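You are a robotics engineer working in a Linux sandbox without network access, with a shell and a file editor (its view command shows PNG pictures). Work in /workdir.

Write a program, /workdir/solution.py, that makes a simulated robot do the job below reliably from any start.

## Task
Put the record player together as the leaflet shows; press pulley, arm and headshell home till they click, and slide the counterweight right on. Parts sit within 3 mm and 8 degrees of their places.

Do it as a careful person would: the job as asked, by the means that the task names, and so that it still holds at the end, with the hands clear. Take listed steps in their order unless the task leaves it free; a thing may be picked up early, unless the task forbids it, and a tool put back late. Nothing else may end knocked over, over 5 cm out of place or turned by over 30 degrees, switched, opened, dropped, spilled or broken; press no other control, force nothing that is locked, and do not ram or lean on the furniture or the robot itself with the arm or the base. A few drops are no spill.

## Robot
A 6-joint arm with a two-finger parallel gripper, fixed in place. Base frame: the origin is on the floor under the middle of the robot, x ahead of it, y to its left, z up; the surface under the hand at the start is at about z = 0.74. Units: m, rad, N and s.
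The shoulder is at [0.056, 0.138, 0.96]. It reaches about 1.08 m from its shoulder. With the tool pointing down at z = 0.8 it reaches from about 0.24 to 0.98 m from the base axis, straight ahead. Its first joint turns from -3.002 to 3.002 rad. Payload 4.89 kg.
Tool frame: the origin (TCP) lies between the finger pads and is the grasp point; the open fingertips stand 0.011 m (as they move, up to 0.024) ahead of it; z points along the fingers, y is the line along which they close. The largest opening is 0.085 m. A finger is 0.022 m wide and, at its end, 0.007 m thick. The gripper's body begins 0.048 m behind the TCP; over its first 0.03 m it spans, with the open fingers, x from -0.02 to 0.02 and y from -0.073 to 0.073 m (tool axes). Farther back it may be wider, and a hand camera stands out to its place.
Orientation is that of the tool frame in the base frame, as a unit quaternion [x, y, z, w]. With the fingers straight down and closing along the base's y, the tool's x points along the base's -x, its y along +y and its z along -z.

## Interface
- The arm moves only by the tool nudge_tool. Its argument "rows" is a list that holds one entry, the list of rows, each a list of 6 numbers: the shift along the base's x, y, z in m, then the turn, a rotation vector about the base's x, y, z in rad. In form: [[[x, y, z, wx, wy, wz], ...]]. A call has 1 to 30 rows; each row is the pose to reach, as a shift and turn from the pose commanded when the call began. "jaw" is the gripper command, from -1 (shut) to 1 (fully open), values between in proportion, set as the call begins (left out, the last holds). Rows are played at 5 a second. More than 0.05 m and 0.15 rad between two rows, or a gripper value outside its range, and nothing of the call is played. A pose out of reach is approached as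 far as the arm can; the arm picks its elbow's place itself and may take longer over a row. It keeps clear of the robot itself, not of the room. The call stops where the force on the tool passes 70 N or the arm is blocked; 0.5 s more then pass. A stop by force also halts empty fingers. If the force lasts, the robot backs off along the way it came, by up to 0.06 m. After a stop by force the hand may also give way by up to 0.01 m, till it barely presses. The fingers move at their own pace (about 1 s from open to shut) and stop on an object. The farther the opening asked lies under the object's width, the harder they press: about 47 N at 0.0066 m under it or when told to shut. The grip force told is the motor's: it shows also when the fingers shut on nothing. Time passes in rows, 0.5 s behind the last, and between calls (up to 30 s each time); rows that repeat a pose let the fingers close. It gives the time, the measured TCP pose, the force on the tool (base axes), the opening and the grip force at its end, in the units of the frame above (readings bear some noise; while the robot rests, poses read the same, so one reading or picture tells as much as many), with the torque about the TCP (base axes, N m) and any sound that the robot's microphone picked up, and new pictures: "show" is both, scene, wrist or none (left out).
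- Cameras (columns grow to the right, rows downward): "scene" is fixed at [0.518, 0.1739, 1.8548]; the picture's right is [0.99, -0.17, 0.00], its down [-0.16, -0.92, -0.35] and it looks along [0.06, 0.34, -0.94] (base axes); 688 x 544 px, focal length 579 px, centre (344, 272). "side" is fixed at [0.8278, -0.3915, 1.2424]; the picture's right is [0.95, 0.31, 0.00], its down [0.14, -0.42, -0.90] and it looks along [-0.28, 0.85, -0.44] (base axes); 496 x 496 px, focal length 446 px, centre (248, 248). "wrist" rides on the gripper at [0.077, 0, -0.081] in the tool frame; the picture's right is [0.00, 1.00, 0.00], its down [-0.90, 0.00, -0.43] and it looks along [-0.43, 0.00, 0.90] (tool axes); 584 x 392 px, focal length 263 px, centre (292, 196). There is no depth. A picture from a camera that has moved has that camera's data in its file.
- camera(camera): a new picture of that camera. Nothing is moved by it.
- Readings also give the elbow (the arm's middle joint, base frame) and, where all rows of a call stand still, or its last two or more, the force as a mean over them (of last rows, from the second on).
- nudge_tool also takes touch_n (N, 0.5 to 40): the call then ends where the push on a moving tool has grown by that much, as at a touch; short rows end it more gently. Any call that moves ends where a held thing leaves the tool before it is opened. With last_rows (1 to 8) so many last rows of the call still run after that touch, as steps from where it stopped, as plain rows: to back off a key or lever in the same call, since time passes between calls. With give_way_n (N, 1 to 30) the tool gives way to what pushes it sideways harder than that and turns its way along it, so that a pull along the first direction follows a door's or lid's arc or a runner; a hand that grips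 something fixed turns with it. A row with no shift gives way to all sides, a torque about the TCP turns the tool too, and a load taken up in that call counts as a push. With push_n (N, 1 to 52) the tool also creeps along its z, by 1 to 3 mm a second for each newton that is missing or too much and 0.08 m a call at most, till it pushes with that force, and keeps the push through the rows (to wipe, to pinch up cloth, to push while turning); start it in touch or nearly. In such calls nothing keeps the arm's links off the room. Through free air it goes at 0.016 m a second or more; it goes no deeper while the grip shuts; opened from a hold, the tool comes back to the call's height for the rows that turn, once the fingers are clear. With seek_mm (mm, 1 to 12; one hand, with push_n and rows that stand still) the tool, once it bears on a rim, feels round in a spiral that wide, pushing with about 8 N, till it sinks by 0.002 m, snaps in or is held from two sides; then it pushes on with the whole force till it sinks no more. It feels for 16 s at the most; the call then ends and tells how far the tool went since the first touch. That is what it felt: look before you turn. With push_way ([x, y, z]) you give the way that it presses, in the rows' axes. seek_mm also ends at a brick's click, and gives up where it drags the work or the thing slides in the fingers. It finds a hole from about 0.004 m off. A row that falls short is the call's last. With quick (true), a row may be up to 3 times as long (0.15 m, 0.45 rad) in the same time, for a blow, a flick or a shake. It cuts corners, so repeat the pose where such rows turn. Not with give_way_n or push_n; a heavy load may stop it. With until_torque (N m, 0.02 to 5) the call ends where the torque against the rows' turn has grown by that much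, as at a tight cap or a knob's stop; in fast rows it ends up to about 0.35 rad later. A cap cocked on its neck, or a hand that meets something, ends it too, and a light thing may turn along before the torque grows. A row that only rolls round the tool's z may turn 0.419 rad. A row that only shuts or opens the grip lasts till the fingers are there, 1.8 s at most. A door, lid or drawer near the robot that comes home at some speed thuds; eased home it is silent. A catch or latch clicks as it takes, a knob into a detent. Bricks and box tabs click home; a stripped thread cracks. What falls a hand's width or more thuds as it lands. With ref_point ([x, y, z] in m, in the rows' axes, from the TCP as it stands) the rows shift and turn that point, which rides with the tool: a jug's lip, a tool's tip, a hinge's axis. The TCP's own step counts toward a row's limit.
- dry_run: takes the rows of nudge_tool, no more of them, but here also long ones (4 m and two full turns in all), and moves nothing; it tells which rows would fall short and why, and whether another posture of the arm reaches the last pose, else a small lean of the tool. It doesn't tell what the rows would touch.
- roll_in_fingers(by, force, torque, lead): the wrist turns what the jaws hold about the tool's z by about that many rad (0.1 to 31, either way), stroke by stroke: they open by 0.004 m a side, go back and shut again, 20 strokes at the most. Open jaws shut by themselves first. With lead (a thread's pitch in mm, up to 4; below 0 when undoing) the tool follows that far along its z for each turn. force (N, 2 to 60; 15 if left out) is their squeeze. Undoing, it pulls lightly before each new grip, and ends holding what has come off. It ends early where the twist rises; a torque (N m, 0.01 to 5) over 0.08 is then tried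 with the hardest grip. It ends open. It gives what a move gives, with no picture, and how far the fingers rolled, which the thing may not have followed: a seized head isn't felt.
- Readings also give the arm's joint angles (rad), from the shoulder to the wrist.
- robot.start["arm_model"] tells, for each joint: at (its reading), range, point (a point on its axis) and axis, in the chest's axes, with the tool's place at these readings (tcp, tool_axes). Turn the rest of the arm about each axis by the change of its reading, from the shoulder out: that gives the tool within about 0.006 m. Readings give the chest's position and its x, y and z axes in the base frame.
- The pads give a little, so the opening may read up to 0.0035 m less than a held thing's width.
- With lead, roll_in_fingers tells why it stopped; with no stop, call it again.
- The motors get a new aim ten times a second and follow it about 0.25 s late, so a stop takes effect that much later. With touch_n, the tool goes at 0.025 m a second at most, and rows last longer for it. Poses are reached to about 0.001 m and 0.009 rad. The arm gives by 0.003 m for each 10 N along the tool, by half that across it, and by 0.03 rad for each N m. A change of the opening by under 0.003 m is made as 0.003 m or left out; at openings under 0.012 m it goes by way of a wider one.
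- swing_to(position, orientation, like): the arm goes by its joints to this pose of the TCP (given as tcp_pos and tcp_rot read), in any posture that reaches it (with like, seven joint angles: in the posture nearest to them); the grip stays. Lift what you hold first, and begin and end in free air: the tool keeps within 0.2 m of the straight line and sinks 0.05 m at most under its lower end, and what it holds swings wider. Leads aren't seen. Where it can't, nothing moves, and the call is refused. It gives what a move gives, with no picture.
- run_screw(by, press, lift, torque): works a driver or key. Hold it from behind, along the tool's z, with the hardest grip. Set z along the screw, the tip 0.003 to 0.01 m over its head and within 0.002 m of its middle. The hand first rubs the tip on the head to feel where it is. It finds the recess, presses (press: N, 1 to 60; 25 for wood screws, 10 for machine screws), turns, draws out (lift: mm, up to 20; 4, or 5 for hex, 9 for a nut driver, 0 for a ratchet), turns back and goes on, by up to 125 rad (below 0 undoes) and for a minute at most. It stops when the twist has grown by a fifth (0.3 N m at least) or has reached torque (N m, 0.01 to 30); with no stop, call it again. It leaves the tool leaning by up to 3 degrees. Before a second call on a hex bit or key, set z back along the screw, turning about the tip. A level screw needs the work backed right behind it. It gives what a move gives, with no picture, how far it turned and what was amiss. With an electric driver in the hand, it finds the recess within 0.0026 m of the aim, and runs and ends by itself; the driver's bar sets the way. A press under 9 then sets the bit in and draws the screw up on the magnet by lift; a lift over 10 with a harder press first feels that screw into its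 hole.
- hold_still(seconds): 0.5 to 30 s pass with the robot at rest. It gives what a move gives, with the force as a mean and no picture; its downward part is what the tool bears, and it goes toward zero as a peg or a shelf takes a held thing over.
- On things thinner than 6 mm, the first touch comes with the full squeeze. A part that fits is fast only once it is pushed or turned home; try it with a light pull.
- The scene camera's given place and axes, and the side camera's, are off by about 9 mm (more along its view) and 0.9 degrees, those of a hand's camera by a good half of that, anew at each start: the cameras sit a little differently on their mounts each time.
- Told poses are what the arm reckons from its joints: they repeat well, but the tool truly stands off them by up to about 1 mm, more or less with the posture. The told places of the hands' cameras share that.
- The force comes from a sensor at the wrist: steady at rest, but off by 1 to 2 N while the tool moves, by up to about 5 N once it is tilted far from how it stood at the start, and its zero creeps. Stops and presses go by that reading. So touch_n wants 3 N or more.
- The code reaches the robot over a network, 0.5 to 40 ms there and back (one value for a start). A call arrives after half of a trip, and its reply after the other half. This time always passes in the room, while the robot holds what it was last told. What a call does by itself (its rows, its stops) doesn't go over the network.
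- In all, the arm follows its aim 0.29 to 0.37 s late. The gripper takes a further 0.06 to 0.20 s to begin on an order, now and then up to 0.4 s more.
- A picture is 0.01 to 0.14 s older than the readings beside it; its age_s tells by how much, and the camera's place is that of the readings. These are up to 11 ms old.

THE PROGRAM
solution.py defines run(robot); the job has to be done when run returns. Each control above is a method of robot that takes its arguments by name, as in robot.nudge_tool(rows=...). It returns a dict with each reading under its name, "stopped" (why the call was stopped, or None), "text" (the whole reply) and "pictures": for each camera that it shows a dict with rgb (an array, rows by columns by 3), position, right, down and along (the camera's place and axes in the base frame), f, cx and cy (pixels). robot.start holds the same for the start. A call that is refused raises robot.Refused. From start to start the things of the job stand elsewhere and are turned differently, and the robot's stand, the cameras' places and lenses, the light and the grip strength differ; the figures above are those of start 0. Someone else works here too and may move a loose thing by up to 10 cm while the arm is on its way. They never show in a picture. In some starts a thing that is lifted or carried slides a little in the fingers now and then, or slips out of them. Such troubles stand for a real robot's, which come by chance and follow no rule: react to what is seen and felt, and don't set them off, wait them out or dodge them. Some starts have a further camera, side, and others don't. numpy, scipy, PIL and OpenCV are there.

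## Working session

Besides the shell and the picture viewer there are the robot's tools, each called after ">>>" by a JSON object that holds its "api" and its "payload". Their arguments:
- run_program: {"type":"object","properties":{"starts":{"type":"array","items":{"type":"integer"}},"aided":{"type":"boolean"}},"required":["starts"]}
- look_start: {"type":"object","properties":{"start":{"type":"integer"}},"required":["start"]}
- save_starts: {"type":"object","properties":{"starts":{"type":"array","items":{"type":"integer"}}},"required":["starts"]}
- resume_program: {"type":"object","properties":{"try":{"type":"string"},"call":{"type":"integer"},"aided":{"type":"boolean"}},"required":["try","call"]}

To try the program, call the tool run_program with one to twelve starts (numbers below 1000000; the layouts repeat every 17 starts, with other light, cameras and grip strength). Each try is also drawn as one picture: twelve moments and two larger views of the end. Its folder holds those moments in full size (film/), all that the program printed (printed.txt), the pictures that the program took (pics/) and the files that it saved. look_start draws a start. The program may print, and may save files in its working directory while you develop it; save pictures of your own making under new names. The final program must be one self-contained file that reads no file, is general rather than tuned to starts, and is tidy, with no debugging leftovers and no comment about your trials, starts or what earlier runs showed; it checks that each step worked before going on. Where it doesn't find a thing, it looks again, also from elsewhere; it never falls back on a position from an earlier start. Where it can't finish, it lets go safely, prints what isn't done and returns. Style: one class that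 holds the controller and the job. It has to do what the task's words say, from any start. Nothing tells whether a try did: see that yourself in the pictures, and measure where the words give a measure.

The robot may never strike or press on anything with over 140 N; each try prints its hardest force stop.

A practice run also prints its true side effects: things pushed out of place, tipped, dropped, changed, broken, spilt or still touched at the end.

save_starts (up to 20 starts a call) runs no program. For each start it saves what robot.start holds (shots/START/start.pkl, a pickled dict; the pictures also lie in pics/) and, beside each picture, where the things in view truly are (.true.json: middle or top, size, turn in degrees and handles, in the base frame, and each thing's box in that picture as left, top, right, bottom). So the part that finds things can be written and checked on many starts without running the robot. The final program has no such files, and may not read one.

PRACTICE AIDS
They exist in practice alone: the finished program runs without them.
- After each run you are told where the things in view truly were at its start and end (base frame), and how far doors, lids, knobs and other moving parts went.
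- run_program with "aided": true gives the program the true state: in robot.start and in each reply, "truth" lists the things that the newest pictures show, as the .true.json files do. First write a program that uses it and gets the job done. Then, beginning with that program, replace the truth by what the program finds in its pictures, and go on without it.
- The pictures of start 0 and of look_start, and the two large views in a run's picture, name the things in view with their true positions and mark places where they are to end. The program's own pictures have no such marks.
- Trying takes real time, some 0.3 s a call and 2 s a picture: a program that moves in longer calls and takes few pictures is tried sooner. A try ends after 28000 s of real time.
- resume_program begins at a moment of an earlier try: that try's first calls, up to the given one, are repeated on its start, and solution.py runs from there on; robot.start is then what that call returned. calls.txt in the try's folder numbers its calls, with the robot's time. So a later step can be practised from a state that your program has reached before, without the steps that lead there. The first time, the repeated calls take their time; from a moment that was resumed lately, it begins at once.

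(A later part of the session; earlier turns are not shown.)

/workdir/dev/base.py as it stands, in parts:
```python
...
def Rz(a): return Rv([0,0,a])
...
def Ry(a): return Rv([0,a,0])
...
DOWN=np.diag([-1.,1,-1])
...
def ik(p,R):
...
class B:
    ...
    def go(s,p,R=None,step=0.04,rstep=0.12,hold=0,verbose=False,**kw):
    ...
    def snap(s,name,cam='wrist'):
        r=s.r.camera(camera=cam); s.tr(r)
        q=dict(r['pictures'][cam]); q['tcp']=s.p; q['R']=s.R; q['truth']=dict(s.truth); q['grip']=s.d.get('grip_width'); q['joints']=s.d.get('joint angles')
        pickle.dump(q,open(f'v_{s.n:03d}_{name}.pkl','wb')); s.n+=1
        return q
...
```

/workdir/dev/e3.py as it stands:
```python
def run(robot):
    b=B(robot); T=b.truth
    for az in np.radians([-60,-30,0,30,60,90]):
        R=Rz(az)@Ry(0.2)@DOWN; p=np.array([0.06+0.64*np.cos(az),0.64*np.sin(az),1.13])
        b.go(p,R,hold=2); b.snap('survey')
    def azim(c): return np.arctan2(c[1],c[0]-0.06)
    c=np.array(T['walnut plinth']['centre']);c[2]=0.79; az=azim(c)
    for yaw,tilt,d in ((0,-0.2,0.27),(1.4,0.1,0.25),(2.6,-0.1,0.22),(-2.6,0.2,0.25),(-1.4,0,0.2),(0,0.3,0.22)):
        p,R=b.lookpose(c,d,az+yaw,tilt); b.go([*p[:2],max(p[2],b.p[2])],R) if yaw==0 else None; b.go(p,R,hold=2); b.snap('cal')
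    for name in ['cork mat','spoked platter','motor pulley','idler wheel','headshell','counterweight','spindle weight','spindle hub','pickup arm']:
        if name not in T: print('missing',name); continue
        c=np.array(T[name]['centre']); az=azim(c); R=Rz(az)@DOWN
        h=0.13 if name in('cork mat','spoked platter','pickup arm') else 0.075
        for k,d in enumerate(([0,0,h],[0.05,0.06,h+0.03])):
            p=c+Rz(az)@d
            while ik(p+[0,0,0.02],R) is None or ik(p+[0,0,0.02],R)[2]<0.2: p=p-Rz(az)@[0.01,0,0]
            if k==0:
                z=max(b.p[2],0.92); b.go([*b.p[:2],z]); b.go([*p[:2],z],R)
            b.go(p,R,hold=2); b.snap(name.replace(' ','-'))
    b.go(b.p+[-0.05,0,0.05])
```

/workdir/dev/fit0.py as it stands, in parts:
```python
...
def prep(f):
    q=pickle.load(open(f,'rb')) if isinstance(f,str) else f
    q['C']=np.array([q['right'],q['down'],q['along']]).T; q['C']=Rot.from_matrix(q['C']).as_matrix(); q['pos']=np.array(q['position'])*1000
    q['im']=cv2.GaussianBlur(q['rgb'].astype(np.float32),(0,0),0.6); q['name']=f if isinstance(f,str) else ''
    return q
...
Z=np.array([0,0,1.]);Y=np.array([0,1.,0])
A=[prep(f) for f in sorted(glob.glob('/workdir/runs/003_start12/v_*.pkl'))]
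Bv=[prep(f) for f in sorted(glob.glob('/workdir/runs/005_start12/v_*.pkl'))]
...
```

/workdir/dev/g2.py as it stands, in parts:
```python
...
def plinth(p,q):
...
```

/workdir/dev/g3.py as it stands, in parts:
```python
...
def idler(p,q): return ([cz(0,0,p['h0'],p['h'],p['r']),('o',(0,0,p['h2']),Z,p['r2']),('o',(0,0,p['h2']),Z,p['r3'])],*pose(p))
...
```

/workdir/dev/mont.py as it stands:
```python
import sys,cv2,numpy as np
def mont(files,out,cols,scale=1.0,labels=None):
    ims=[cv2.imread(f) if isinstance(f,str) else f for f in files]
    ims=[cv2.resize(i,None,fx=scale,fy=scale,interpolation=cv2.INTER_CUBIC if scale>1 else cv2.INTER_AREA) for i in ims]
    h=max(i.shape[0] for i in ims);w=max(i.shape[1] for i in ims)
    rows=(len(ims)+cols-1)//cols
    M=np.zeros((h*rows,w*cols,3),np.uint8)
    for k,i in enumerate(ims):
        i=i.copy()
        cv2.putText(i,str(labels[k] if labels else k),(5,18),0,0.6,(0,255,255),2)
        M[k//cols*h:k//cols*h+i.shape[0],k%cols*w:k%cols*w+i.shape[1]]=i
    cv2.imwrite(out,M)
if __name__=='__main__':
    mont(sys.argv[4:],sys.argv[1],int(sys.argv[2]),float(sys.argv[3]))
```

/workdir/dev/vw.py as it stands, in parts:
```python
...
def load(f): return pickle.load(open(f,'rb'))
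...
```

View /workdir/dev/a.png

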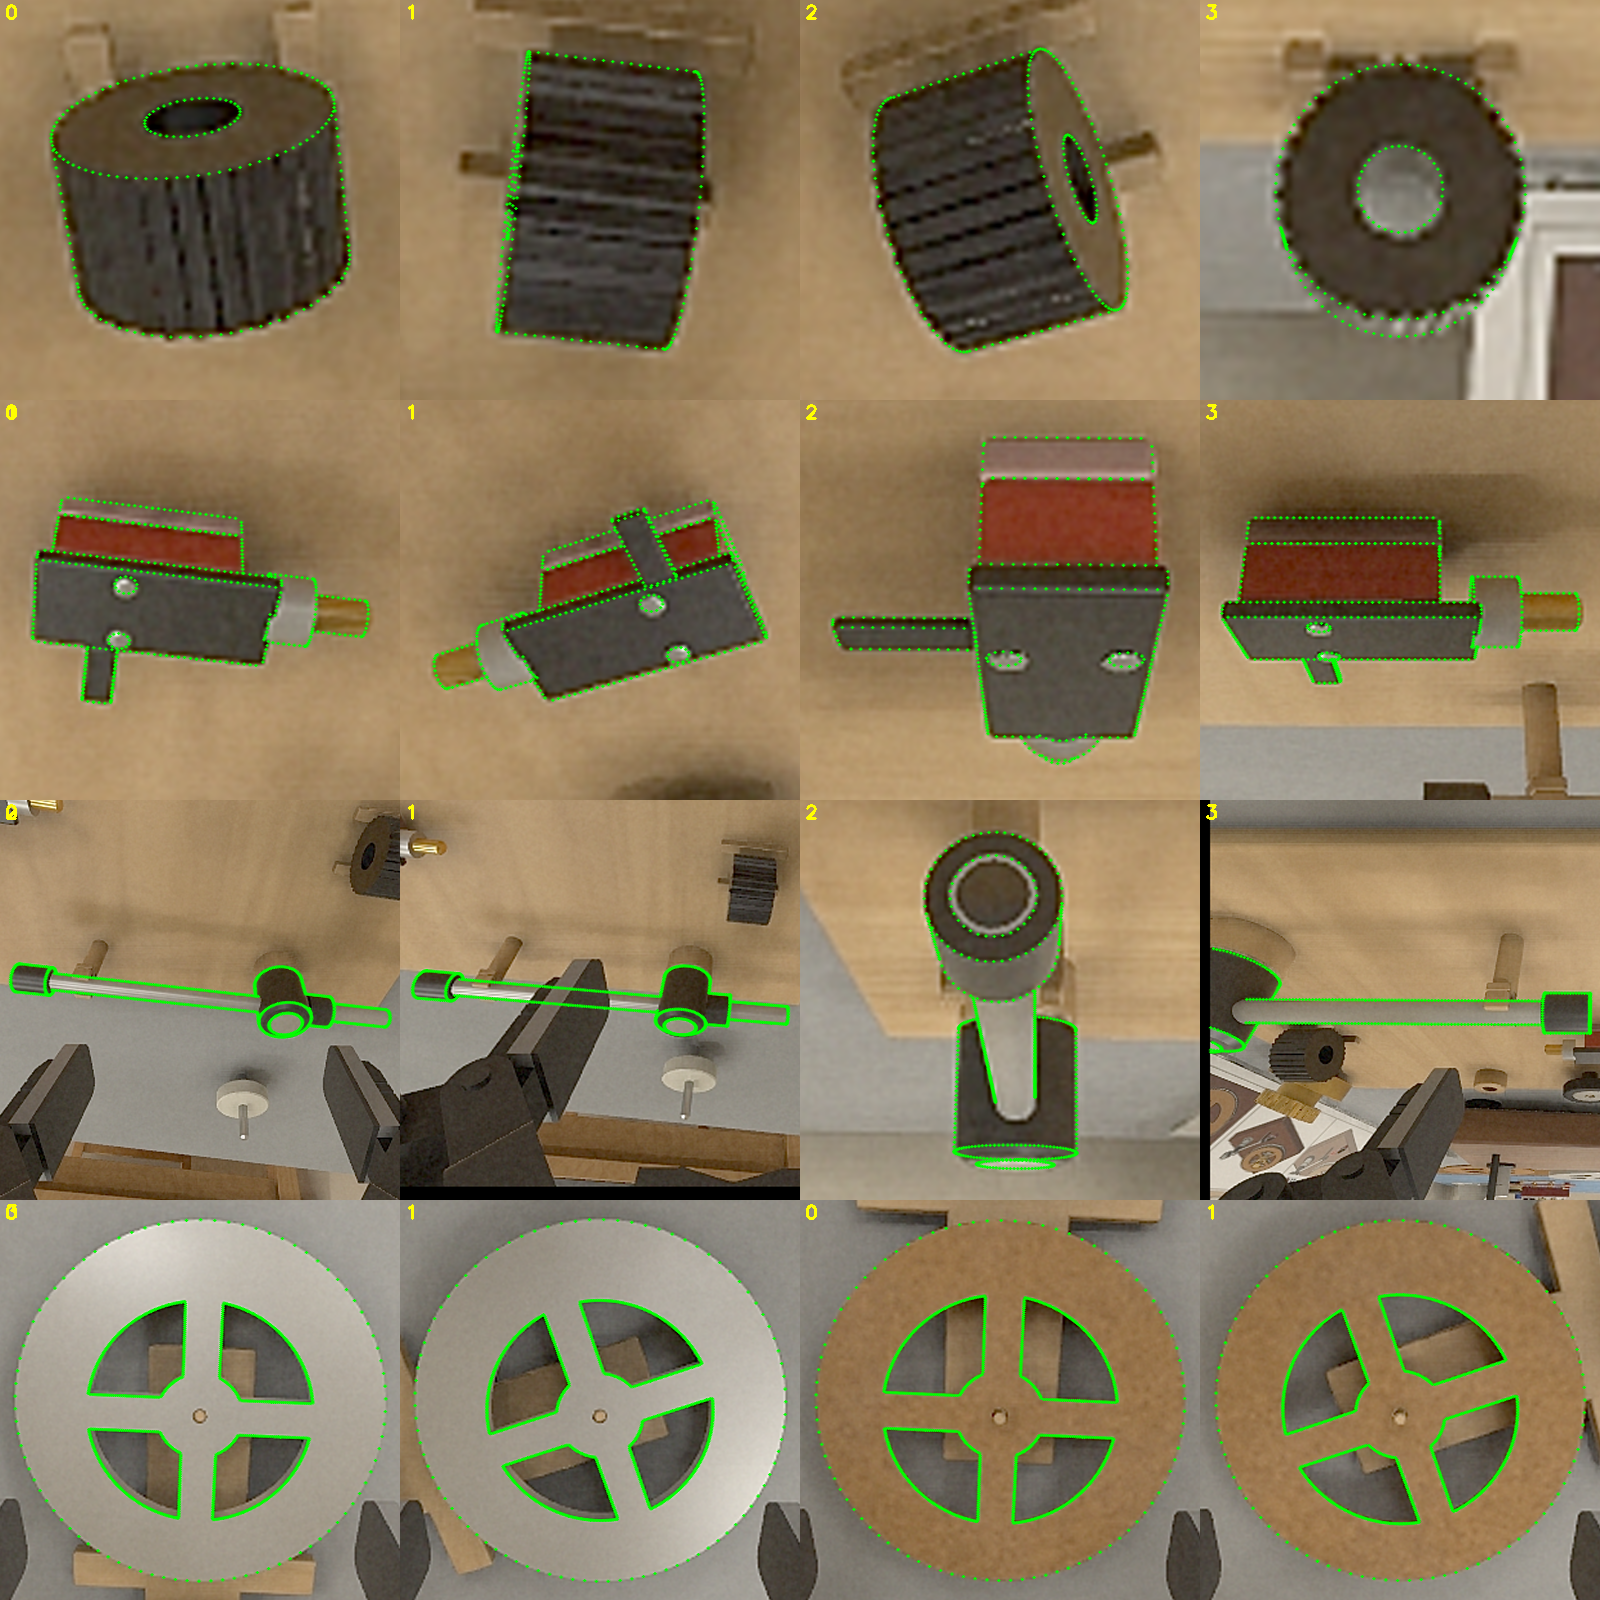

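```bash
cd /workdir
mkdir -p src; cat > src/00_head.py <<'E'
"""Puts the record player together with one arm, guided by the wrist camera and by touch.

Every part is described by a few cylinders and boxes. These models are matched to the
pictures to find the parts, to see how they sit in the fingers and to check each step, and
they are the obstacles when grips and moves are chosen. Poses are 4 x 4 matrices in metres;
the tables of dimensions are in millimetres.
"""
import itertools
from types import SimpleNamespace

import cv2
import numpy as np
from scipy.spatial.transform import Rotation

MM = 0.001
DEG = np.pi / 180
X, Y, Z = np.eye(3)


def unit(v):
    return np.asarray(v, float) / np.linalg.norm(v, axis=-1, keepdims=True)


def shift(x, y=None, z=None):
    """A pure shift, from a vector or from three numbers."""
    pose = np.eye(4)
    pose[:3, 3] = x if y is None else (x, y, z)
    return pose


def turn(rotvec):
    """A pure turn, from a rotation vector."""
    pose = np.eye(4)
    pose[:3, :3] = cv2.Rodrigues(np.asarray(rotvec, float))[0]
    return pose


def inv(pose):
    return np.linalg.inv(pose)


def apply(pose, points):
    return np.asarray(points) @ pose[:3, :3].T + pose[:3, 3]


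def twisted(pose, twist):
    """The pose after a shift and a turn about its own origin, both in the outer axes."""
    result = turn(twist[3:]) @ pose
    result[:3, 3] = pose[:3, 3] + twist[:3]
    return result


def twist_between(start, end):
    rotvec = Rotation.from_matrix(end[:3, :3] @ start[:3, :3].T).as_rotvec()
    return np.r_[end[:3, 3] - start[:3, 3], rotvec]


def angle_between(a, b):
    return np.arccos(np.clip(unit(a) @ unit(b), -1, 1))


def aligned(pose, own, way):
    """The pose turned about its origin, as little as can be, so that its axis own lies along way."""
    now = pose[:3, :3] @ own
    axis = np.cross(now, way)
    if np.linalg.norm(axis) < 1e-9:
        axis = np.cross(now, [0.6, 0.48, 0.64])
    return twisted(pose, np.r_[0, 0, 0, unit(axis) * angle_between(now, way)])


def heading(vector):
    return np.arctan2(vector[1], vector[0])


def post(x, y, low, high, radius, colour, rims=(0, 1)):
    """A cylinder along z; rims names the ends whose rim shows as an edge."""
    return SimpleNamespace(frame=shift(x * MM, y * MM, 0), radius=radius * MM, colour=colour, rims=rims,
                           low=np.array([-radius, -radius, low]) * MM, high=np.array([radius, radius, high]) * MM)


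def rod(low, high, radius, colour, rims=(0, 1)):
    """A cylinder on the y axis."""
    solid = post(0, 0, low, high, radius, colour, rims)
    solid.frame = turn(-90 * DEG * X)
    return solid


def block(xs, ys, zs, colour):
    low, high = np.array([xs, ys, zs]).T * MM
    return SimpleNamespace(frame=np.eye(4), radius=None, colour=colour, low=low, high=high)


# Places on the plinth, from the middle of its footprint.
MOTOR, IDLER_POST, BEARING, PILLAR, FORK = (-89, 49), (-69.6, 29.6), (-40, 0), (108, 55), (108, -45)
# Platter and mat: radius of the hub, outer radius of the windows, half the width of a spoke.
WINDOW = (22.1 * MM, 58 * MM, 9.1 * MM)

SOLIDS = {
    "plinth": [block((-155, 155), (-115, 115), (12, 43), "walnut"),
               post(*BEARING, 45, 58.3, 12, "brass"), post(*BEARING, 58.3, 58.4, 5.2, "black", (1,)),
               post(*MOTOR, 45, 55.5, 16, "metal"), post(*MOTOR, 55.5, 66.7, 1.5, "metal", (1,)),
               post(*IDLER_POST, 45, 61, 6.5, "black"), post(*IDLER_POST, 61, 70, 3, "metal", (1,)),
               post(*PILLAR, 45, 49, 20, "black"), post(*PILLAR, 49, 84.4, 14, "metal"),
               post(*PILLAR, 84.4, 84.5, 5.1, "metal", (1,)), post(*FORK, 45, 96, 4.4, "black", (0,)),
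               block((100.5, 115.5), (-49, -41), (96, 99), "black"),
               block((100.5, 103.1), (-49, -41), (99, 105.5), "black"),
               block((112.9, 115.5), (-49, -41), (99, 105.5), "black")],
    "tray": [block((-115, 115), (-150, 150), (0, 9.5), "wood"),
             post(-75, 20, 10, 22, 11, "wood"), post(-75, 20, 22, 22.1, 5.3, "black", (1,)),
             post(75, 75, 10, 24, 12, "wood"), post(75, 75, 24, 24.1, 5.3, "black", (1,)),
             post(75, -25, 10, 34, 4, "wood", ()), block((68, 82), (-29, -21), (34, 44), "wood")],
    "pulley": [post(0, 0, 0, 13.2, 7, "brass"), post(0, 0, -0.1, 0, 2.3, "black", (0,))],
    "idler": [post(0, 0, 0.4, 7, 20, "black"), post(0, 0, 0, 7.4, 12.6, "metal")],
    "hub": [post(0, 0, 0, 16, 5, "metal", ()), post(0, 0, 16, 26.3, 21, "cream"),
            post(0, 0, 26.3, 52, 3.5, "metal")],
    "platter": [post(0, 0, 0, 10, 94.7, "metal", (1,))],
    "mat": [post(0, 0, 0, 3, 91, "cork", (1,))],
    "weight": [post(0, 0, 0, 14.3, 25.8, "brass"), post(0, 0, 14.3, 24, 11, "brass", ()),
               post(0, 0, 24, 34, 18.9, "brass"), post(0, 0, -0.1, 0, 4.5, "black", (0,))],
    "arm": [post(0, 0, -17, 9.5, 13, "black"), post(0, 0, 9.5, 11.8, 8.1, "metal", (1,)),
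            post(0, 0, -31, -17, 4.7, "metal", (0,)), rod(-115.2, -12, 4, "metal", ()),
            rod(-130.3, -115.2, 6.8, "black"), rod(10, 24.2, 8, "black", (1,)), rod(24.2, 56, 4.6, "metal", (1,))],
    "counterweight": [post(0, 0, -9, 9, 14.9, "black"), post(0, 0, -9.1, 9.1, 5, "black")],
    "headshell": [block((-8.7, 8.7), (-44, -6.4), (2.4, 4.8), "black"), block((-8, 8), (-42, -12.3), (-7.8, 2.4), "red"),
                  block((-8, 8), (-42, -12.3), (-12.2, -7.8), "metal"),
                  block((8.7, 22), (-35.2, -30.3), (3.3, 4.6), "black"),
                  rod(-7.1, 0, 5.5, "metal"), rod(0, 9.3, 3, "brass", (1,))],
}
SPOKED = ("platter", "mat")
E
cat > src/20_see.py <<'E'
    # ------------------------------------------------------------------ models

    def build_model(self, name):
        """Samples the sharp edges and the surface of a part."""
        edges, skin = [], []
        solids = SOLIDS[name]

        def arc(frame, radius, z, first=0.0, last=2 * np.pi):
            count = int(np.clip((last - first) * radius / MM, 6, 150))
            a = first + (np.arange(count) + 0.5) / count * (last - first)
            points = np.c_[radius * np.cos(a), radius * np.sin(a), np.full(count, z)]
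            edges.append(np.c_[apply(frame, points), np.c_[-np.sin(a), np.cos(a), 0 * a] @ frame[:3, :3].T])

        for solid in solids:
            if solid.radius:
                for end in solid.rims:
                    arc(solid.frame, solid.radius, (solid.low, solid.high)[end][2])
            else:
                corners = np.array(list(itertools.product(*zip(solid.low, solid.high))))
                edges += [self.line(a, b) for a, b in itertools.combinations(corners, 2) if (a != b).sum() == 1]
            skin.append(self.surface(solid))
        if name in SPOKED:
            inner, outer, half = WINDOW
            top = solids[0].high[2]
            for quarter in range(4):
                frame = turn(quarter * 90 * DEG * Z)
                for radius in (inner, outer):
                    arc(frame, radius, top, np.arcsin(half / radius), np.arccos(half / radius))
                for side in (half, -half):
                    ends = [(np.sqrt(radius ** 2 - half ** 2), side, top) for radius in (inner, outer)]
                    edges.append(self.line(*apply(frame, ends)))
        skin = np.vstack(skin)
        if name in SPOKED:
            skin = skin[~self.in_window(skin)]
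        return SimpleNamespace(edges=np.vstack(edges), skin=skin, middle=(skin.min(0) + skin.max(0)) / 2,
                               size=np.linalg.norm(np.ptp(skin, axis=0)))

    @staticmethod
    def line(a, b):
        """Points between a and b, each with the line's direction."""
        count = int(np.clip(np.linalg.norm(b - a) / (1.2 * MM), 2, 70))
        share = (np.arange(count) + 1.0) / (count + 1)
        return np.c_[a + share[:, None] * (b - a), np.tile(unit(b - a), (count, 1))]

    @staticmethod
    def surface(solid):
        """Points spread over a solid's surface."""
        span = solid.high - solid.low
        step = np.clip(np.sort(span)[1] / 12, 3 * MM, 9 * MM)
        axes = [np.linspace(a, b, int(np.ceil((b - a) / step)) + 1) for a, b in zip(solid.low, solid.high)]
        if not solid.radius:
            grid = np.stack(np.meshgrid(*axes), -1).reshape(-1, 3)
            return grid[((grid == solid.low) | (grid == solid.high)).any(1)]
        points = []
        for radius in np.arange(solid.radius, 0, -step):
            a = np.linspace(0, 2 * np.pi, 4 * max(2, int(2 * radius / step)), endpoint=False)
            for z in axes[2] if radius == solid.radius else axes[2][[0, -1]]:
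                points.append(np.c_[radius * np.cos(a), radius * np.sin(a), np.full(len(a), z)])
        return apply(solid.frame, np.vstack(points))

    @staticmethod
    def in_window(points, margin=0.0):
        inner, outer, half = WINDOW
        radius = np.hypot(points[:, 0], points[:, 1])
        return (radius > inner + margin) & (radius < outer - margin) & (np.abs(points[:, :2]).min(1) > half + margin)

    def cast(self, name, eye, rays):
        """Depth at which each ray from eye first meets the part (all in its frame), and the solid met."""
        depth, which = np.full(len(rays), np.inf), np.full(len(rays), -1)
        for index, solid in enumerate(SOLIDS[name]):
            start = (eye - solid.frame[:3, 3]) @ solid.frame[:3, :3]
            way = rays @ solid.frame[:3, :3] + 1e-12
            low, high = (solid.low + 2e-5 - start) / way, (solid.high - 2e-5 - start) / way
            enter, leave = np.minimum(low, high).max(1), np.maximum(low, high).min(1)
            if solid.radius:
                a, b = way[:, 0] ** 2 + way[:, 1] ** 2, way[:, :2] @ start[:2]
                square = b * b - a * (start[:2] @ start[:2] - (solid.radius - 6e-5) ** 2)
                root = np.sqrt(np.maximum(square, 0))
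                enter, leave = np.maximum(enter, (-b - root) / a), np.minimum(leave, (-b + root) / a)
            hit = (enter < leave) & (enter > 0) & (enter < depth)
            if name in SPOKED:
                hit &= ~self.in_window(start + enter[:, None] * way)
            depth[hit], which[hit] = enter[hit], index
        return depth, which

    def outline(self, name, pose, view, others=(), most=600):
        """The part's visible edge points: in the base frame, in the picture, and their normals there."""
        camera = self.camera_pose(view)
        eye = apply(inv(pose), camera[:3, 3])
        edges = [self.models[name].edges]
        for solid in SOLIDS[name]:
            if solid.radius and solid.high[2] - solid.low[2] > 2.5 * MM:
                seen_from = apply(inv(solid.frame), eye)
                spread = np.arccos(min(1.0, solid.radius / (np.hypot(*seen_from[:2]) + 1e-9)))
                for a in heading(seen_from) + np.array([spread, -spread]) if spread else ():
                    ends = [(solid.radius * np.cos(a), solid.radius * np.sin(a), end[2]) for end in (solid.low, solid.high)]
                    edges.append(self.line(*apply(solid.frame, ends)))
        edges = np.vstack(edges)
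        edges = edges[::int(np.ceil(len(edges) / (2 * most)))]
        points = apply(pose, edges[:, :3])
        shown = self.cast(name, eye, edges[:, :3] - eye)[0] > 0.998
        for other, other_pose in others:
            other_eye = apply(inv(other_pose), camera[:3, 3])
            shown &= self.cast(other, other_eye, apply(inv(other_pose), points) - other_eye)[0] > 0.995
        shown &= (points - camera[:3, 3]) @ camera[:3, 2] > 0.02
        points, tangents = points[shown], edges[shown, 3:] @ pose[:3, :3].T
        pixels = self.project(view, points)
        along = self.project(view, points + 1e-4 * tangents) - pixels + 1e-12
        return points, pixels, unit(along[:, ::-1] * [-1, 1])

    # ------------------------------------------------------------------ pictures

    def camera_pose(self, view):
        return shift(view.slack) @ view.told @ self.mount

    def project(self, view, points):
        local = apply(inv(self.camera_pose(view)), points)
        return local[..., :2] / np.maximum(local[..., 2:], 0.005) * view.focal + view.centre

    def rays(self, view, pixels):
        pixels = np.asarray(pixels, float)
        local = np.concatenate([(pixels - view.centre) / view.focal, np.ones(pixels.shape[:-1] + (1,))], -1)
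        return local @ self.camera_pose(view)[:3, :3].T

    def onto_level(self, view, pixels, height):
        eye, rays = self.camera_pose(view)[:3, 3], self.rays(view, pixels)
        return eye + rays * (height - eye[2]) / np.minimum(rays[..., 2:], -1e-3)

    @staticmethod
    def usable(view, pixels):
        """Which pixels lie in the picture and are not covered by the gripper."""
        column, row = np.rint(pixels).astype(int).T
        height, width = view.free.shape
        return view.free[row.clip(0, height - 1), column.clip(0, width - 1)]

    @staticmethod
    def nearest_edges(view, pixels, normals, reach):
        """Offset along each normal to the best edge within reach, and that edge's strength."""
        steps = np.arange(-reach - 1, reach + 1.01, 0.25)
        profile = 0
        for aside in (-1, 0, 1):
            at = (pixels + aside * normals[:, ::-1] * [-1, 1])[:, None] + steps[:, None] * normals[:, None]
            profile = profile + cv2.remap(view.image, at.astype(np.float32), None, cv2.INTER_CUBIC) / 3
        slope, steps = np.linalg.norm(profile[:, 4:] - profile[:, :-4], axis=2), steps[3:-3]
        before, here, after = slope[:, :-2], slope[:, 1:-1], slope[:, 2:]
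        merit = np.where((here >= before) & (here > after) & (here > 3),
                         np.sqrt(here) * np.exp(-0.85 * (steps / reach) ** 2), 0)
        best = np.arange(len(pixels)), merit.argmax(1)
        bend = np.minimum(before[best] - 2 * here[best] + after[best], -1e-6)
        offsets = steps[best[1]] + 0.125 * np.clip((before[best] - after[best]) / bend, -1, 1)
        return offsets, np.where(merit[best] > 0, np.minimum(here[best] / 12, 1), 0)

    def edge_terms(self, name, pose, view, reach, others=()):
        """Matched edge points: their pixel offsets, strengths, and how each moves with the part."""
        points, pixels, normals = self.outline(name, pose, view, others)
        keep = self.usable(view, pixels)
        points, pixels, normals = points[keep], pixels[keep], normals[keep]
        if not len(points):
            return points, np.zeros(0), np.zeros(0), np.zeros((0, 3))
        offsets, strengths = self.nearest_edges(view, pixels, normals, reach)
        camera = self.camera_pose(view)
        depth = (points - camera[:3, 3]) @ camera[:3, 2]
        gain = np.c_[normals * view.focal, -((pixels - view.centre) * normals).sum(1)] / depth[:, None]
        return points, offsets, strengths, gain @ camera[:3, :3].T

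    @staticmethod
    def robust_step(jacobian, offsets, strengths, reach, stiffness, strain):
        """One least-squares step that discounts stray edges and is drawn toward a prior."""
        step = np.zeros(jacobian.shape[1])
        for _ in range(6):
            weights = strengths / (1 + ((offsets - jacobian @ step) / max(0.35, reach / 4)) ** 2)
            step = np.linalg.solve(jacobian.T @ (weights[:, None] * jacobian) + stiffness,
                                   jacobian.T @ (weights * offsets) - stiffness @ strain)
        return step

    def refine(self, name, pose, views, doubt, reaches=(5, 3.5, 2.5, 2, 1.5, 1.5), others=(), axes=np.eye(3)):
        """Fits the part's edges to the pictures; doubt is how far each of six freedoms, in axes, may go."""
        prior, both = pose, np.kron(np.eye(2), axes)
        stiffness = both @ np.diag(1 / np.square(doubt)) @ both.T
        for reach in reaches:
            terms = [self.edge_terms(name, pose, view, reach, others) for view in views]
            points, offsets, strengths, gain = (np.concatenate(column) for column in zip(*terms))
            jacobian = np.c_[gain, np.cross(points - pose[:3, 3], gain)]
            pose = twisted(pose, self.robust_step(jacobian, offsets, strengths, reach, stiffness, twist_between(prior, pose)))
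        return pose

    def calibrate(self, plinth, views):
        """Finds how the camera really sits on the hand, from views of the plinth from all round."""
        count = len(views)
        doubt = np.r_[[0.05] * 3, 0.001, 0.001, 0.2, [0.008] * 3, [0.015] * 3, [0.0002] * 3 * count]
        for reach in (12, 9, 6, 4, 3, 2, 1.5, 1.5, 1.5):
            terms = []
            for index, view in enumerate(views):
                points, offsets, strengths, gain = self.edge_terms("plinth", plinth, view, reach)
                camera = self.camera_pose(view)
                jacobian = np.zeros((len(points), len(doubt)))
                jacobian[:, :6] = np.c_[gain, np.cross(points - plinth[:3, 3], gain)]
                jacobian[:, 6:9] = -gain @ view.told[:3, :3]
                jacobian[:, 9:12] = -np.cross(points - camera[:3, 3], gain) @ view.told[:3, :3]
                jacobian[:, 12 + 3 * index:15 + 3 * index] = -gain
                terms.append((jacobian, offsets, strengths))
            strain = np.r_[np.zeros(3), np.cross(Z, plinth[:3, 2]), twist_between(np.eye(4), self.mount),
                           np.ravel([view.slack for view in views])]
            step = self.robust_step(*(np.concatenate(column) for column in zip(*terms)), reach,
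                                    np.diag(1 / doubt ** 2), strain)
            plinth, self.mount = twisted(plinth, step[:6]), twisted(self.mount, step[6:12])
            for view, slack in zip(views, step[12:].reshape(-1, 3)):
                view.slack = view.slack + slack
        return plinth

E
cat > dev/t0.py <<'E'
import sys,glob,pickle,time; sys.path.insert(0,'/workdir/dev')
exec(open('/workdir/src/00_head.py').read()+"\nclass V:\n"+open('/workdir/src/20_see.py').read())
np.set_printoptions(precision=2,suppress=True,linewidth=170)
from mont import mont
FM=np.zeros((392,584),np.uint8)
cv2.fillPoly(FM,[np.array([(0,290),(110,280),(160,220),(210,220),(212,280),(180,355),(405,355),(365,280),(365,220),(420,220),(470,280),(584,290),(584,392),(0,392)])],1)
FM[:4]=1;FM[:,:4]=1;FM[:,-4:]=1
def mk(f):
    q=pickle.load(open(f,'rb')); T=shift(q['position']); T[:3,:3]=Rotation.from_matrix(np.array([q['right'],q['down'],q['along']]).T).as_matrix()
    return SimpleNamespace(told=T,slack=np.zeros(3),focal=q['f'],centre=np.array([q['cx']-.5,q['cy']-.5]),image=cv2.GaussianBlur(q['rgb'].astype(np.float32),(0,0),.6),free=FM==0,q=q,name=f.split('/')[-1][6:-4])
def draw(v,items,view,size=400,pad=8):
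    u=np.vstack([v.outline(n,P,view)[1] for n,P in items]); u=u[(u>0).all(1)&(u<[584,392]).all(1)]
    if not len(u): return np.zeros((size,size,3),np.uint8)
    c=(u.min(0)+u.max(0))/2; h=(u.max(0)-u.min(0)).max()/2+pad; k=size/2/h
    im=((np.clip(view.image[...,::-1],0,255)/255.)**.6*255).astype(np.uint8)
    im=cv2.warpAffine(im,np.array([[k,0,size/2-k*c[0]],[0,k,size/2-k*c[1]]]),(size,size),flags=cv2.INTER_CUBIC)
    for a in (u-c)*k+size/2: cv2.circle(im,(int(a[0]*8),int(a[1]*8)),6,(0,255,0),-1,cv2.LINE_AA,3)
    return im
v=V(); v.models={n:v.build_model(n) for n in SOLIDS}
if __name__=='__main__':
  print({n:(len(m.edges),len(m.skin)) for n,m in v.models.items()})
  for d in sorted(glob.glob('/workdir/runs/006_*')):
    W=[mk(f) for f in sorted(glob.glob(d+'/v_*.pkl'))]; v.mount=np.eye(4)
    t=W[-1].q['truth']['walnut plinth']; P0=shift(*t['centre'][:2],.74)@turn(t['yaw']*DEG*Z)
    t0=time.time(); C=W[6:12]; P=v.calibrate(P0,C)
    print(d[-8:],time.time()-t0,twist_between(np.eye(4),v.mount)*1000,twist_between(P0,P)*1000)
    print(np.array([w.slack for w in C]).T*1000,[np.median(abs(v.edge_terms('plinth',P,w,1.5)[1])).round(2) for w in C])
    pickle.dump(v.mount,open(d+'/mount.pk','wb'))
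  L=[t for f in glob.glob('/workdir/runs/006_start5/v_029*') for n,t in pickle.load(open(f,'rb'))['truth'].items() if 'leaf' in n or 'stand' in n]; print(L)
E
python3 dev/t0.py
```

```text
{'plinth': (1816, 4530), 'tray': (1042, 2782), 'pulley': (100, 144), 'idler': (408, 600), 'hub': (304, 628), 'platter': (738, 900), 'mat': (738, 704), 'weight': (564, 1196), 'arm': (403, 1368), 'counterweight': (248, 536), 'headshell': (682, 772)}
6_start0 0.37416672706604004 [-5.51  3.03 -1.12 -7.35 -6.86 -2.54] [  0.5    0.24  -0.04   0.04   0.73 -12.28]
[[ 0.2   0.01  0.04 -0.08 -0.07 -0.09]
 [-0.03  0.03 -0.05 -0.14  0.18 -0.  ]
 [ 0.21  0.01 -0.07  0.03 -0.16 -0.02]] [np.float64(0.27), np.float64(0.23), np.float64(0.29), np.float64(0.23), np.float64(0.34), np.float64(0.2)]
_start10 0.3074023723602295 [  1.15  -3.83  -1.93   1.25  -3.44 -10.87] [-0.23  0.9   0.54  0.29 -0.68 -5.91]
[[-0.01  0.01  0.   -0.03  0.02  0.  ]
 [-0.02  0.07 -0.15  0.12 -0.11  0.09]
 [ 0.16 -0.16  0.16  0.1  -0.05 -0.2 ]] [np.float64(0.26), np.float64(0.27), np.float64(0.29), np.float64(0.21), np.float64(0.28), np.float64(0.24)]
_start11 0.3334341049194336 [ 0.18  7.5  -3.32 -5.01 14.08  2.17] [-1.46  0.37  0.27  1.02  2.27  4.64]
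[[ 0.17  0.1  -0.04 -0.15 -0.04 -0.03]
 [-0.08  0.01 -0.2   0.02  0.17  0.08]
 [ 0.19  0.17 -0.02 -0.36 -0.17  0.18]] [np.float64(0.33), np.float64(0.23), np.float64(0.3), np.float64(0.32), np.float64(0.35), np.float64(0.28)]
6_start5 0.32758665084838867 [ 4.28 -3.66  2.56  1.23 -8.04  6.06] [ 0.27 -0.21  0.8   1.43 -1.39 -2.97]
[[-0.02  0.13 -0.01 -0.06  0.   -0.04]
 [ 0.01  0.07 -0.14 -0.01 -0.05  0.11]
 [ 0.15 -0.2   0.08  0.28  0.13 -0.44]] [np.float64(0.28), np.float64(0.33), np.float64(0.25), np.float64(0.24), np.float64(0.24), np.float64(0.36)]
[{'name': 'peg stand', 'centre': [0.189, 0.727, 0.76], 'size': [0.15, 0.28, 0.041], 'yaw': -43.0, 'tilt': 0, 'foot_top_z': [0.74, 0.781]}, {'name': 'record player leaflet', 'centre': [0.799, 0.642, 0.873], 'size': [0.42, 0.193, 0.265], 'yaw': -42.0, 'tilt': 0, 'foot_top_z': [0.74, 1.005]}]
```

```bash
cd /workdir; python3 - <<'E'
import json,glob,pickle,numpy as np
for s in range(17):
    th={}
    for f in glob.glob(f'shots/{s}/pics/*.true.json'):
        for t in json.load(open(f))['things']: th[t['name']]=t
    p=pickle.load(open(f'shots/{s}/start.pkl','rb'))['pictures']['scene']
    c=p['position']+p['along']*(0.76-p['position'][2])/p['along'][2]
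    az=[np.degrees(np.arctan2(t['centre'][1],t['centre'][0]-.06)) for t in th.values()]; r=[np.hypot(t['centre'][1],t['centre'][0]-.06) for t in th.values()]
    print(s,round(np.degrees(np.arctan2(c[1],c[0]-.06))),round(min(az)),round(max(az)),round(min(r),2),round(max(r),2),end=' | ')
E
python3 - <<'E'
s=open('/workdir/dev/e3.py').read()
a=s.index("    for az in np.radians([-60"); b=s.index("    def azim")
s=s[:a]+"""    for r,z,tl,azs in ((0.74,1.11,0.0,[-60,-30,0,30,60,90]),(0.5,1.15,0.2,[80,40,0,-40])):
      for az in np.radians(azs):
        R=Rz(az)@Ry(tl)@DOWN; p=np.array([0.06+r*np.cos(az),r*np.sin(az),z])
        b.go(p,R,hold=2); b.snap('survey')
"""+s[b:]
s=s.replace("z=max(b.p[2],0.92); b.go([*b.p[:2],z]); b.go([*p[:2],z],R)","z=max(b.p[2],p[2],0.89); b.go([*b.p[:2],z]); b.go([*p[:2],z],R)").replace("ik(p+[0,0,0.02],R) is None or ik(p+[0,0,0.02],R)[2]<0.2","ik(np.r_[p[:2],0.94],R) is None")
open('/workdir/dev/e3.py','w').write(s)
E
cat dev/base.py dev/e3.py > solution.py
```

```text
0 48 14 72 0.53 0.97 | 1 7 -33 33 0.46 0.86 | 2 10 -38 36 0.44 0.81 | 3 -5 -37 27 0.52 0.87 | 4 0 -46 22 0.41 0.92 | 5 62 13 85 0.57 0.83 | 6 20 -34 37 0.43 0.9 | 7 38 2 70 0.52 0.85 | 8 45 20 75 0.59 0.96 | 9 48 15 76 0.46 0.91 | 10 61 6 75 0.48 0.84 | 11 -1 -43 29 0.48 0.91 | 12 16 -37 31 0.41 0.9 | 13 -6 -36 32 0.4 0.8 | 14 -14 -47 30 0.39 0.89 | 15 5 -46 16 0.46 0.9 | 16 37 3 60 0.45 0.87 | 
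```

>>> {"api": "run_program", "payload": {"starts": [18,36,54,72,109,127,184,202], "aided": true}}

```text
start 18: the program ran to its end; ended at 116 s after 91 calls; force stops 0; side effects: none; picture: runs/007_start18/film.png
truly, at the start (base frame, m): walnut plinth middle [0.519, 0.048, 0.793], turned 13.0 degrees; spoked platter middle [0.614, 0.357, 0.775], turned -85.0 degrees; cork mat middle [0.829, 0.376, 0.771], turned -85.0 degrees; spindle hub middle [0.837, -0.375, 0.767], turned -88.0 degrees; idler wheel middle [0.588, -0.193, 0.763], turned -93.0 degrees; spindle weight middle [0.768, -0.178, 0.767], turned -138.0 degrees; counterweight middle [0.739, -0.276, 0.766], turned -93.0 degrees; motor pulley middle [0.457, -0.253, 0.747], turned -155.0 degrees; pickup arm middle [0.673, -0.348, 0.771], turned -93.0 degrees; headshell middle [0.582, -0.275, 0.759], turned -93.0 degrees; parts board middle [0.639, -0.271, 0.762], turned -93.0 degrees
truly, at the end (base frame, m): walnut plinth middle [0.519, 0.048, 0.793], turned 13.0 degrees; spoked platter middle [0.614, 0.357, 0.775], turned -85.0 degrees; cork mat middle [0.829, 0.376, 0.771], turned -85.0 degrees; spindle hub middle [0.837, -0.375, 0.767], turned -88.0 degrees; idler wheel middle [0.588, -0.193, 0.763], turned -93.0 degrees; spindle weight middle [0.768, -0.178, 0.767], turned -138.0 degrees; counterweight middle [0.739, -0.276, 0.766], turned -93.0 degrees; motor pulley middle [0.457, -0.253, 0.747], turned -155.0 degrees; pickup arm middle [0.673, -0.348, 0.771], turned -93.0 degrees; headshell middle [0.582, -0.275, 0.759], turned -93.0 degrees; parts board middle [0.639, -0.271, 0.762], turned -93.0 degrees; record player leaflet middle [0.951, -0.123,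 0.873], turned -90.0 degrees

start 36: the program ran to its end; ended at 121 s after 91 calls; force stops 0; side effects: none; picture: runs/007_start36/film.png
truly, at the start (base frame, m): walnut plinth middle [0.533, 0.046, 0.793], turned 94.0 degrees; spoked platter middle [0.573, 0.369, 0.775], turned -96.0 degrees; cork mat middle [0.788, 0.346, 0.771], turned -96.0 degrees; spindle hub middle [0.836, 0.073, 0.767], turned -91.0 degrees; idler wheel middle [0.621, -0.249, 0.763], turned -98.0 degrees; spindle weight middle [0.815, -0.27, 0.767], turned 135.0 degrees; counterweight middle [0.764, -0.344, 0.766], turned -98.0 degrees; motor pulley middle [0.449, -0.206, 0.747], turned 9.0 degrees; pickup arm middle [0.63, -0.447, 0.761], turned 172.0 degrees; headshell middle [0.608, -0.33, 0.759], turned -98.0 degrees; parts board middle [0.665, -0.331, 0.762], turned -98.0 degrees
truly, at the end (base frame, m): walnut plinth middle [0.533, 0.046, 0.793], turned 94.0 degrees; spoked platter middle [0.573, 0.369, 0.775], turned -96.0 degrees; cork mat middle [0.788, 0.346, 0.771], turned -96.0 degrees; spindle hub middle [0.836, 0.073, 0.767], turned -91.0 degrees; idler wheel middle [0.621, -0.249, 0.763], turned -98.0 degrees; spindle weight middle [0.815, -0.27, 0.767], turned 135.0 degrees; counterweight middle [0.764, -0.344, 0.766], turned -98.0 degrees; motor pulley middle [0.449, -0.206, 0.747], turned 9.0 degrees; pickup arm middle [0.63, -0.447, 0.761], turned 172.0 degrees; headshell middle [0.608, -0.33, 0.759], turned -98.0 degrees; parts board middle [0.665, -0.331, 0.762], turned -98.0 degrees

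start 54: the program ran to its end; ended at 118 s after 91 calls; force stops 0; side effects: none; picture: runs/007_start54/film.png
truly, at the start (base frame, m): walnut plinth middle [0.584, -0.01, 0.793], turned 6.0 degrees; spoked platter middle [0.643, 0.294, 0.775], turned -84.0 degrees; cork mat middle [0.858, 0.318, 0.771], turned -84.0 degrees; spindle hub middle [0.842, -0.388, 0.767], turned 158.0 degrees; idler wheel middle [0.591, -0.286, 0.763], turned -97.0 degrees; spindle weight middle [0.716, -0.202, 0.757], turned 44.0 degrees; counterweight middle [0.736, -0.378, 0.766], turned -97.0 degrees; motor pulley middle [0.536, -0.25, 0.757], turned 7.0 degrees; pickup arm middle [0.663, -0.46, 0.758], turned -87.0 degrees; headshell middle [0.579, -0.367, 0.759], turned -97.0 degrees; parts board middle [0.637, -0.367, 0.762], turned -97.0 degrees
truly, at the end (base frame, m): walnut plinth middle [0.584, -0.01, 0.793], turned 6.0 degrees; spoked platter middle [0.643, 0.294, 0.775], turned -84.0 degrees; cork mat middle [0.858, 0.318, 0.771], turned -84.0 degrees; spindle hub middle [0.842, -0.388, 0.767], turned 158.0 degrees; idler wheel middle [0.591, -0.286, 0.763], turned -97.0 degrees; spindle weight middle [0.716, -0.202, 0.757], turned 44.0 degrees; counterweight middle [0.736, -0.378, 0.766], turned -97.0 degrees; motor pulley middle [0.536, -0.25, 0.757], turned 7.0 degrees; pickup arm middle [0.663, -0.46, 0.758], turned -87.0 degrees; headshell middle [0.579, -0.367, 0.759], turned -97.0 degrees; parts board middle [0.637, -0.367, 0.762], turned -97.0 degrees

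start 72: the program ran to its end; ended at 117 s after 91 calls; force stops 0; side effects: none; picture: runs/007_start72/film.png
truly, at the start (base frame, m): walnut plinth middle [0.589, -0.086, 0.793], turned -164.0 degrees; spoked platter middle [0.548, 0.2, 0.775], turned -82.0 degrees; cork mat middle [0.762, 0.23, 0.771], turned -82.0 degrees; spindle hub middle [0.707, -0.378, 0.777], turned -103.0 degrees; idler wheel middle [0.628, -0.352, 0.763], turned -87.0 degrees; spindle weight middle [0.808, -0.317, 0.767], turned -101.0 degrees; counterweight middle [0.786, -0.42, 0.766], turned -87.0 degrees; motor pulley middle [0.346, -0.296, 0.747], turned -156.0 degrees; pickup arm middle [0.791, -0.562, 0.754], turned -19.0 degrees; headshell middle [0.63, -0.434, 0.759], turned -87.0 degrees
truly, at the end (base frame, m): walnut plinth middle [0.589, -0.086, 0.793], turned -164.0 degrees; spoked platter middle [0.548, 0.2, 0.775], turned -82.0 degrees; cork mat middle [0.762, 0.23, 0.771], turned -82.0 degrees; spindle hub middle [0.707, -0.378, 0.777], turned -103.0 degrees; idler wheel middle [0.628, -0.352, 0.763], turned -87.0 degrees; spindle weight middle [0.808, -0.317, 0.767], turned -101.0 degrees; counterweight middle [0.786, -0.42, 0.766], turned -87.0 degrees; motor pulley middle [0.346, -0.296, 0.747], turned -156.0 degrees; pickup arm middle [0.791, -0.562, 0.754], turned -19.0 degrees; headshell middle [0.63, -0.434, 0.759], turned -87.0 degrees; parts board middle [0.686, -0.425, 0.762], turned -87.0 degrees; record player leaflet middle [0.987, -0.198, 0.873], turned -88.0 degrees

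start 109: the program ran to its end; ended at 120 s after 92 calls; force stops 0; side effects: none; picture: runs/007_start109/film.png
truly, at the start (base frame, m): walnut plinth middle [0.504, 0.317, 0.793], turned -134.0 degrees; spoked platter middle [0.241, 0.49, 0.775], turned -50.0 degrees; cork mat middle [0.408, 0.628, 0.771], turned -50.0 degrees; spindle hub middle [0.822, 0.188, 0.777], turned -10.0 degrees; idler wheel middle [0.732, 0.106, 0.763], turned -57.0 degrees; spindle weight middle [0.789, 0.353, 0.757], turned -7.0 degrees; counterweight middle [0.903, 0.127, 0.766], turned -57.0 degrees; motor pulley middle [0.725, 0.219, 0.747], turned 50.0 degrees; pickup arm middle [0.875, 0.031, 0.759], turned -62.0 degrees; headshell middle [0.775, 0.036, 0.759], turned -57.0 degrees; parts board middle [0.819, 0.072, 0.762], turned -57.0 degrees
truly, at the end (base frame, m): walnut plinth middle [0.504, 0.317, 0.793], turned -134.0 degrees; spoked platter middle [0.241, 0.49, 0.775], turned -50.0 degrees; cork mat middle [0.408, 0.628, 0.771], turned -50.0 degrees; spindle hub middle [0.822, 0.188, 0.777], turned -10.0 degrees; idler wheel middle [0.732, 0.106, 0.763], turned -57.0 degrees; spindle weight middle [0.789, 0.353, 0.757], turned -7.0 degrees; counterweight middle [0.903, 0.127, 0.766], turned -57.0 degrees; motor pulley middle [0.725, 0.219, 0.747], turned 50.0 degrees; pickup arm middle [0.875, 0.031, 0.759], turned -62.0 degrees; headshell middle [0.775, 0.036, 0.759], turned -57.0 degrees; parts board middle [0.819, 0.072, 0.762], turned -57.0 degrees

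start 127: the program ran to its end; ended at 122 s after 93 calls; force stops 0; side effects: none; picture: runs/007_start127/film.png
truly, at the start (base frame, m): walnut plinth middle [0.514, 0.564, 0.793], turned -55.0 degrees; spoked platter middle [0.256, 0.729, 0.775], turned -39.0 degrees; cork mat middle [0.392, 0.896, 0.771], turned -39.0 degrees; spindle hub middle [0.638, 0.351, 0.777], turned -6.0 degrees; idler wheel middle [0.687, 0.408, 0.763], turned -46.0 degrees; spindle weight middle [0.815, 0.56, 0.767], turned -63.0 degrees; counterweight middle [0.85, 0.462, 0.766], turned -46.0 degrees; motor pulley middle [0.586, 0.26, 0.747], turned -29.0 degrees; pickup arm middle [0.897, 0.31, 0.754], turned 33.0 degrees; headshell middle [0.742, 0.348, 0.759], turned -46.0 degrees
truly, at the end (base frame, m): walnut plinth middle [0.514, 0.564, 0.793], turned -55.0 degrees; spoked platter middle [0.256, 0.729, 0.775], turned -39.0 degrees; cork mat middle [0.392, 0.896, 0.771], turned -39.0 degrees; spindle hub middle [0.638, 0.351, 0.777], turned -6.0 degrees; idler wheel middle [0.687, 0.408, 0.763], turned -46.0 degrees; spindle weight middle [0.815, 0.56, 0.767], turned -63.0 degrees; counterweight middle [0.85, 0.462, 0.766], turned -46.0 degrees; motor pulley middle [0.586, 0.26, 0.747], turned -29.0 degrees; pickup arm middle [0.897, 0.31, 0.754], turned 33.0 degrees; headshell middle [0.742, 0.348, 0.759], turned -46.0 degrees; parts board middle [0.778, 0.393, 0.762], turned -46.0 degrees; record player leaflet middle [0.824, 0.783, 0.873], turned -46.0 degrees

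start 184: the program ran to its end; ended at 122 s after 92 calls; force stops 0; side effects: none; picture: runs/007_start184/film.png
truly, at the start (base frame, m): walnut plinth middle [0.426, -0.142, 0.793], turned 92.0 degrees; spoked platter middle [0.441, 0.22, 0.775], turned -90.0 degrees; cork mat middle [0.657, 0.221, 0.771], turned -90.0 degrees; spindle hub middle [0.788, -0.301, 0.767], turned -136.0 degrees; idler wheel middle [0.515, -0.429, 0.763], turned -79.0 degrees; spindle weight middle [0.732, -0.207, 0.757], turned -172.0 degrees; counterweight middle [0.681, -0.474, 0.766], turned -79.0 degrees; motor pulley middle [0.58, -0.217, 0.747], turned -73.0 degrees; pickup arm middle [0.745, -0.562, 0.758], turned -67.0 degrees; headshell middle [0.528, -0.509, 0.759], turned -79.0 degrees; peg stand middle [0.549, 0.22, 0.76], turned -90.0 degrees
truly, at the end (base frame, m): walnut plinth middle [0.426, -0.142, 0.793], turned 92.0 degrees; spoked platter middle [0.441, 0.22, 0.775], turned -90.0 degrees; cork mat middle [0.657, 0.221, 0.771], turned -90.0 degrees; spindle hub middle [0.788, -0.301, 0.767], turned -136.0 degrees; idler wheel middle [0.515, -0.429, 0.763], turned -79.0 degrees; spindle weight middle [0.732, -0.207, 0.757], turned -172.0 degrees; counterweight middle [0.681, -0.474, 0.766], turned -79.0 degrees; motor pulley middle [0.58, -0.217, 0.747], turned -73.0 degrees; pickup arm middle [0.745, -0.562, 0.758], turned -67.0 degrees; headshell middle [0.528, -0.509, 0.759], turned -79.0 degrees; parts board middle [0.583, -0.492, 0.762], turned -79.0 degrees

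start 202: the program ran to its end; ended at 119 s after 91 calls; force stops 0; side effects: none; picture: runs/007_start202/film.png
truly, at the start (base frame, m): walnut plinth middle [0.619, -0.174, 0.793], turned 28.0 degrees; spoked platter middle [0.516, 0.127, 0.775], turned -94.0 degrees; cork mat middle [0.732, 0.114, 0.771], turned -94.0 degrees; spindle hub middle [0.9, -0.326, 0.767], turned 165.0 degrees; idler wheel middle [0.595, -0.41, 0.763], turned -90.0 degrees; spindle weight middle [0.688, -0.456, 0.767], turned -126.0 degrees; counterweight middle [0.75, -0.485, 0.766], turned -90.0 degrees; motor pulley middle [0.375, -0.331, 0.747], turned -63.0 degrees; pickup arm middle [0.69, -0.627, 0.754], turned -136.0 degrees; headshell middle [0.593, -0.492, 0.759], turned -90.0 degrees; peg stand middle [0.624, 0.121, 0.76], turned -94.0 degrees; record player leaflet middle [0.95, -0.061, 0.873], turned -90.0 degrees
truly, at the end (base frame, m): walnut plinth middle [0.619, -0.174, 0.793], turned 28.0 degrees; spoked platter middle [0.516, 0.127, 0.775], turned -94.0 degrees; cork mat middle [0.732, 0.114, 0.771], turned -94.0 degrees; spindle hub middle [0.9, -0.326, 0.767], turned 165.0 degrees; idler wheel middle [0.595, -0.41, 0.763], turned -90.0 degrees; spindle weight middle [0.688, -0.456, 0.767], turned -126.0 degrees; counterweight middle [0.75, -0.485, 0.766], turned -90.0 degrees; motor pulley middle [0.375, -0.331, 0.747], turned -63.0 degrees; pickup arm middle [0.69, -0.627, 0.754], turned -136.0 degrees; headshell middle [0.593, -0.492, 0.759], turned -90.0 degrees; parts board middle [0.65, -0.485, 0.762], turned -90.0 degrees
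```

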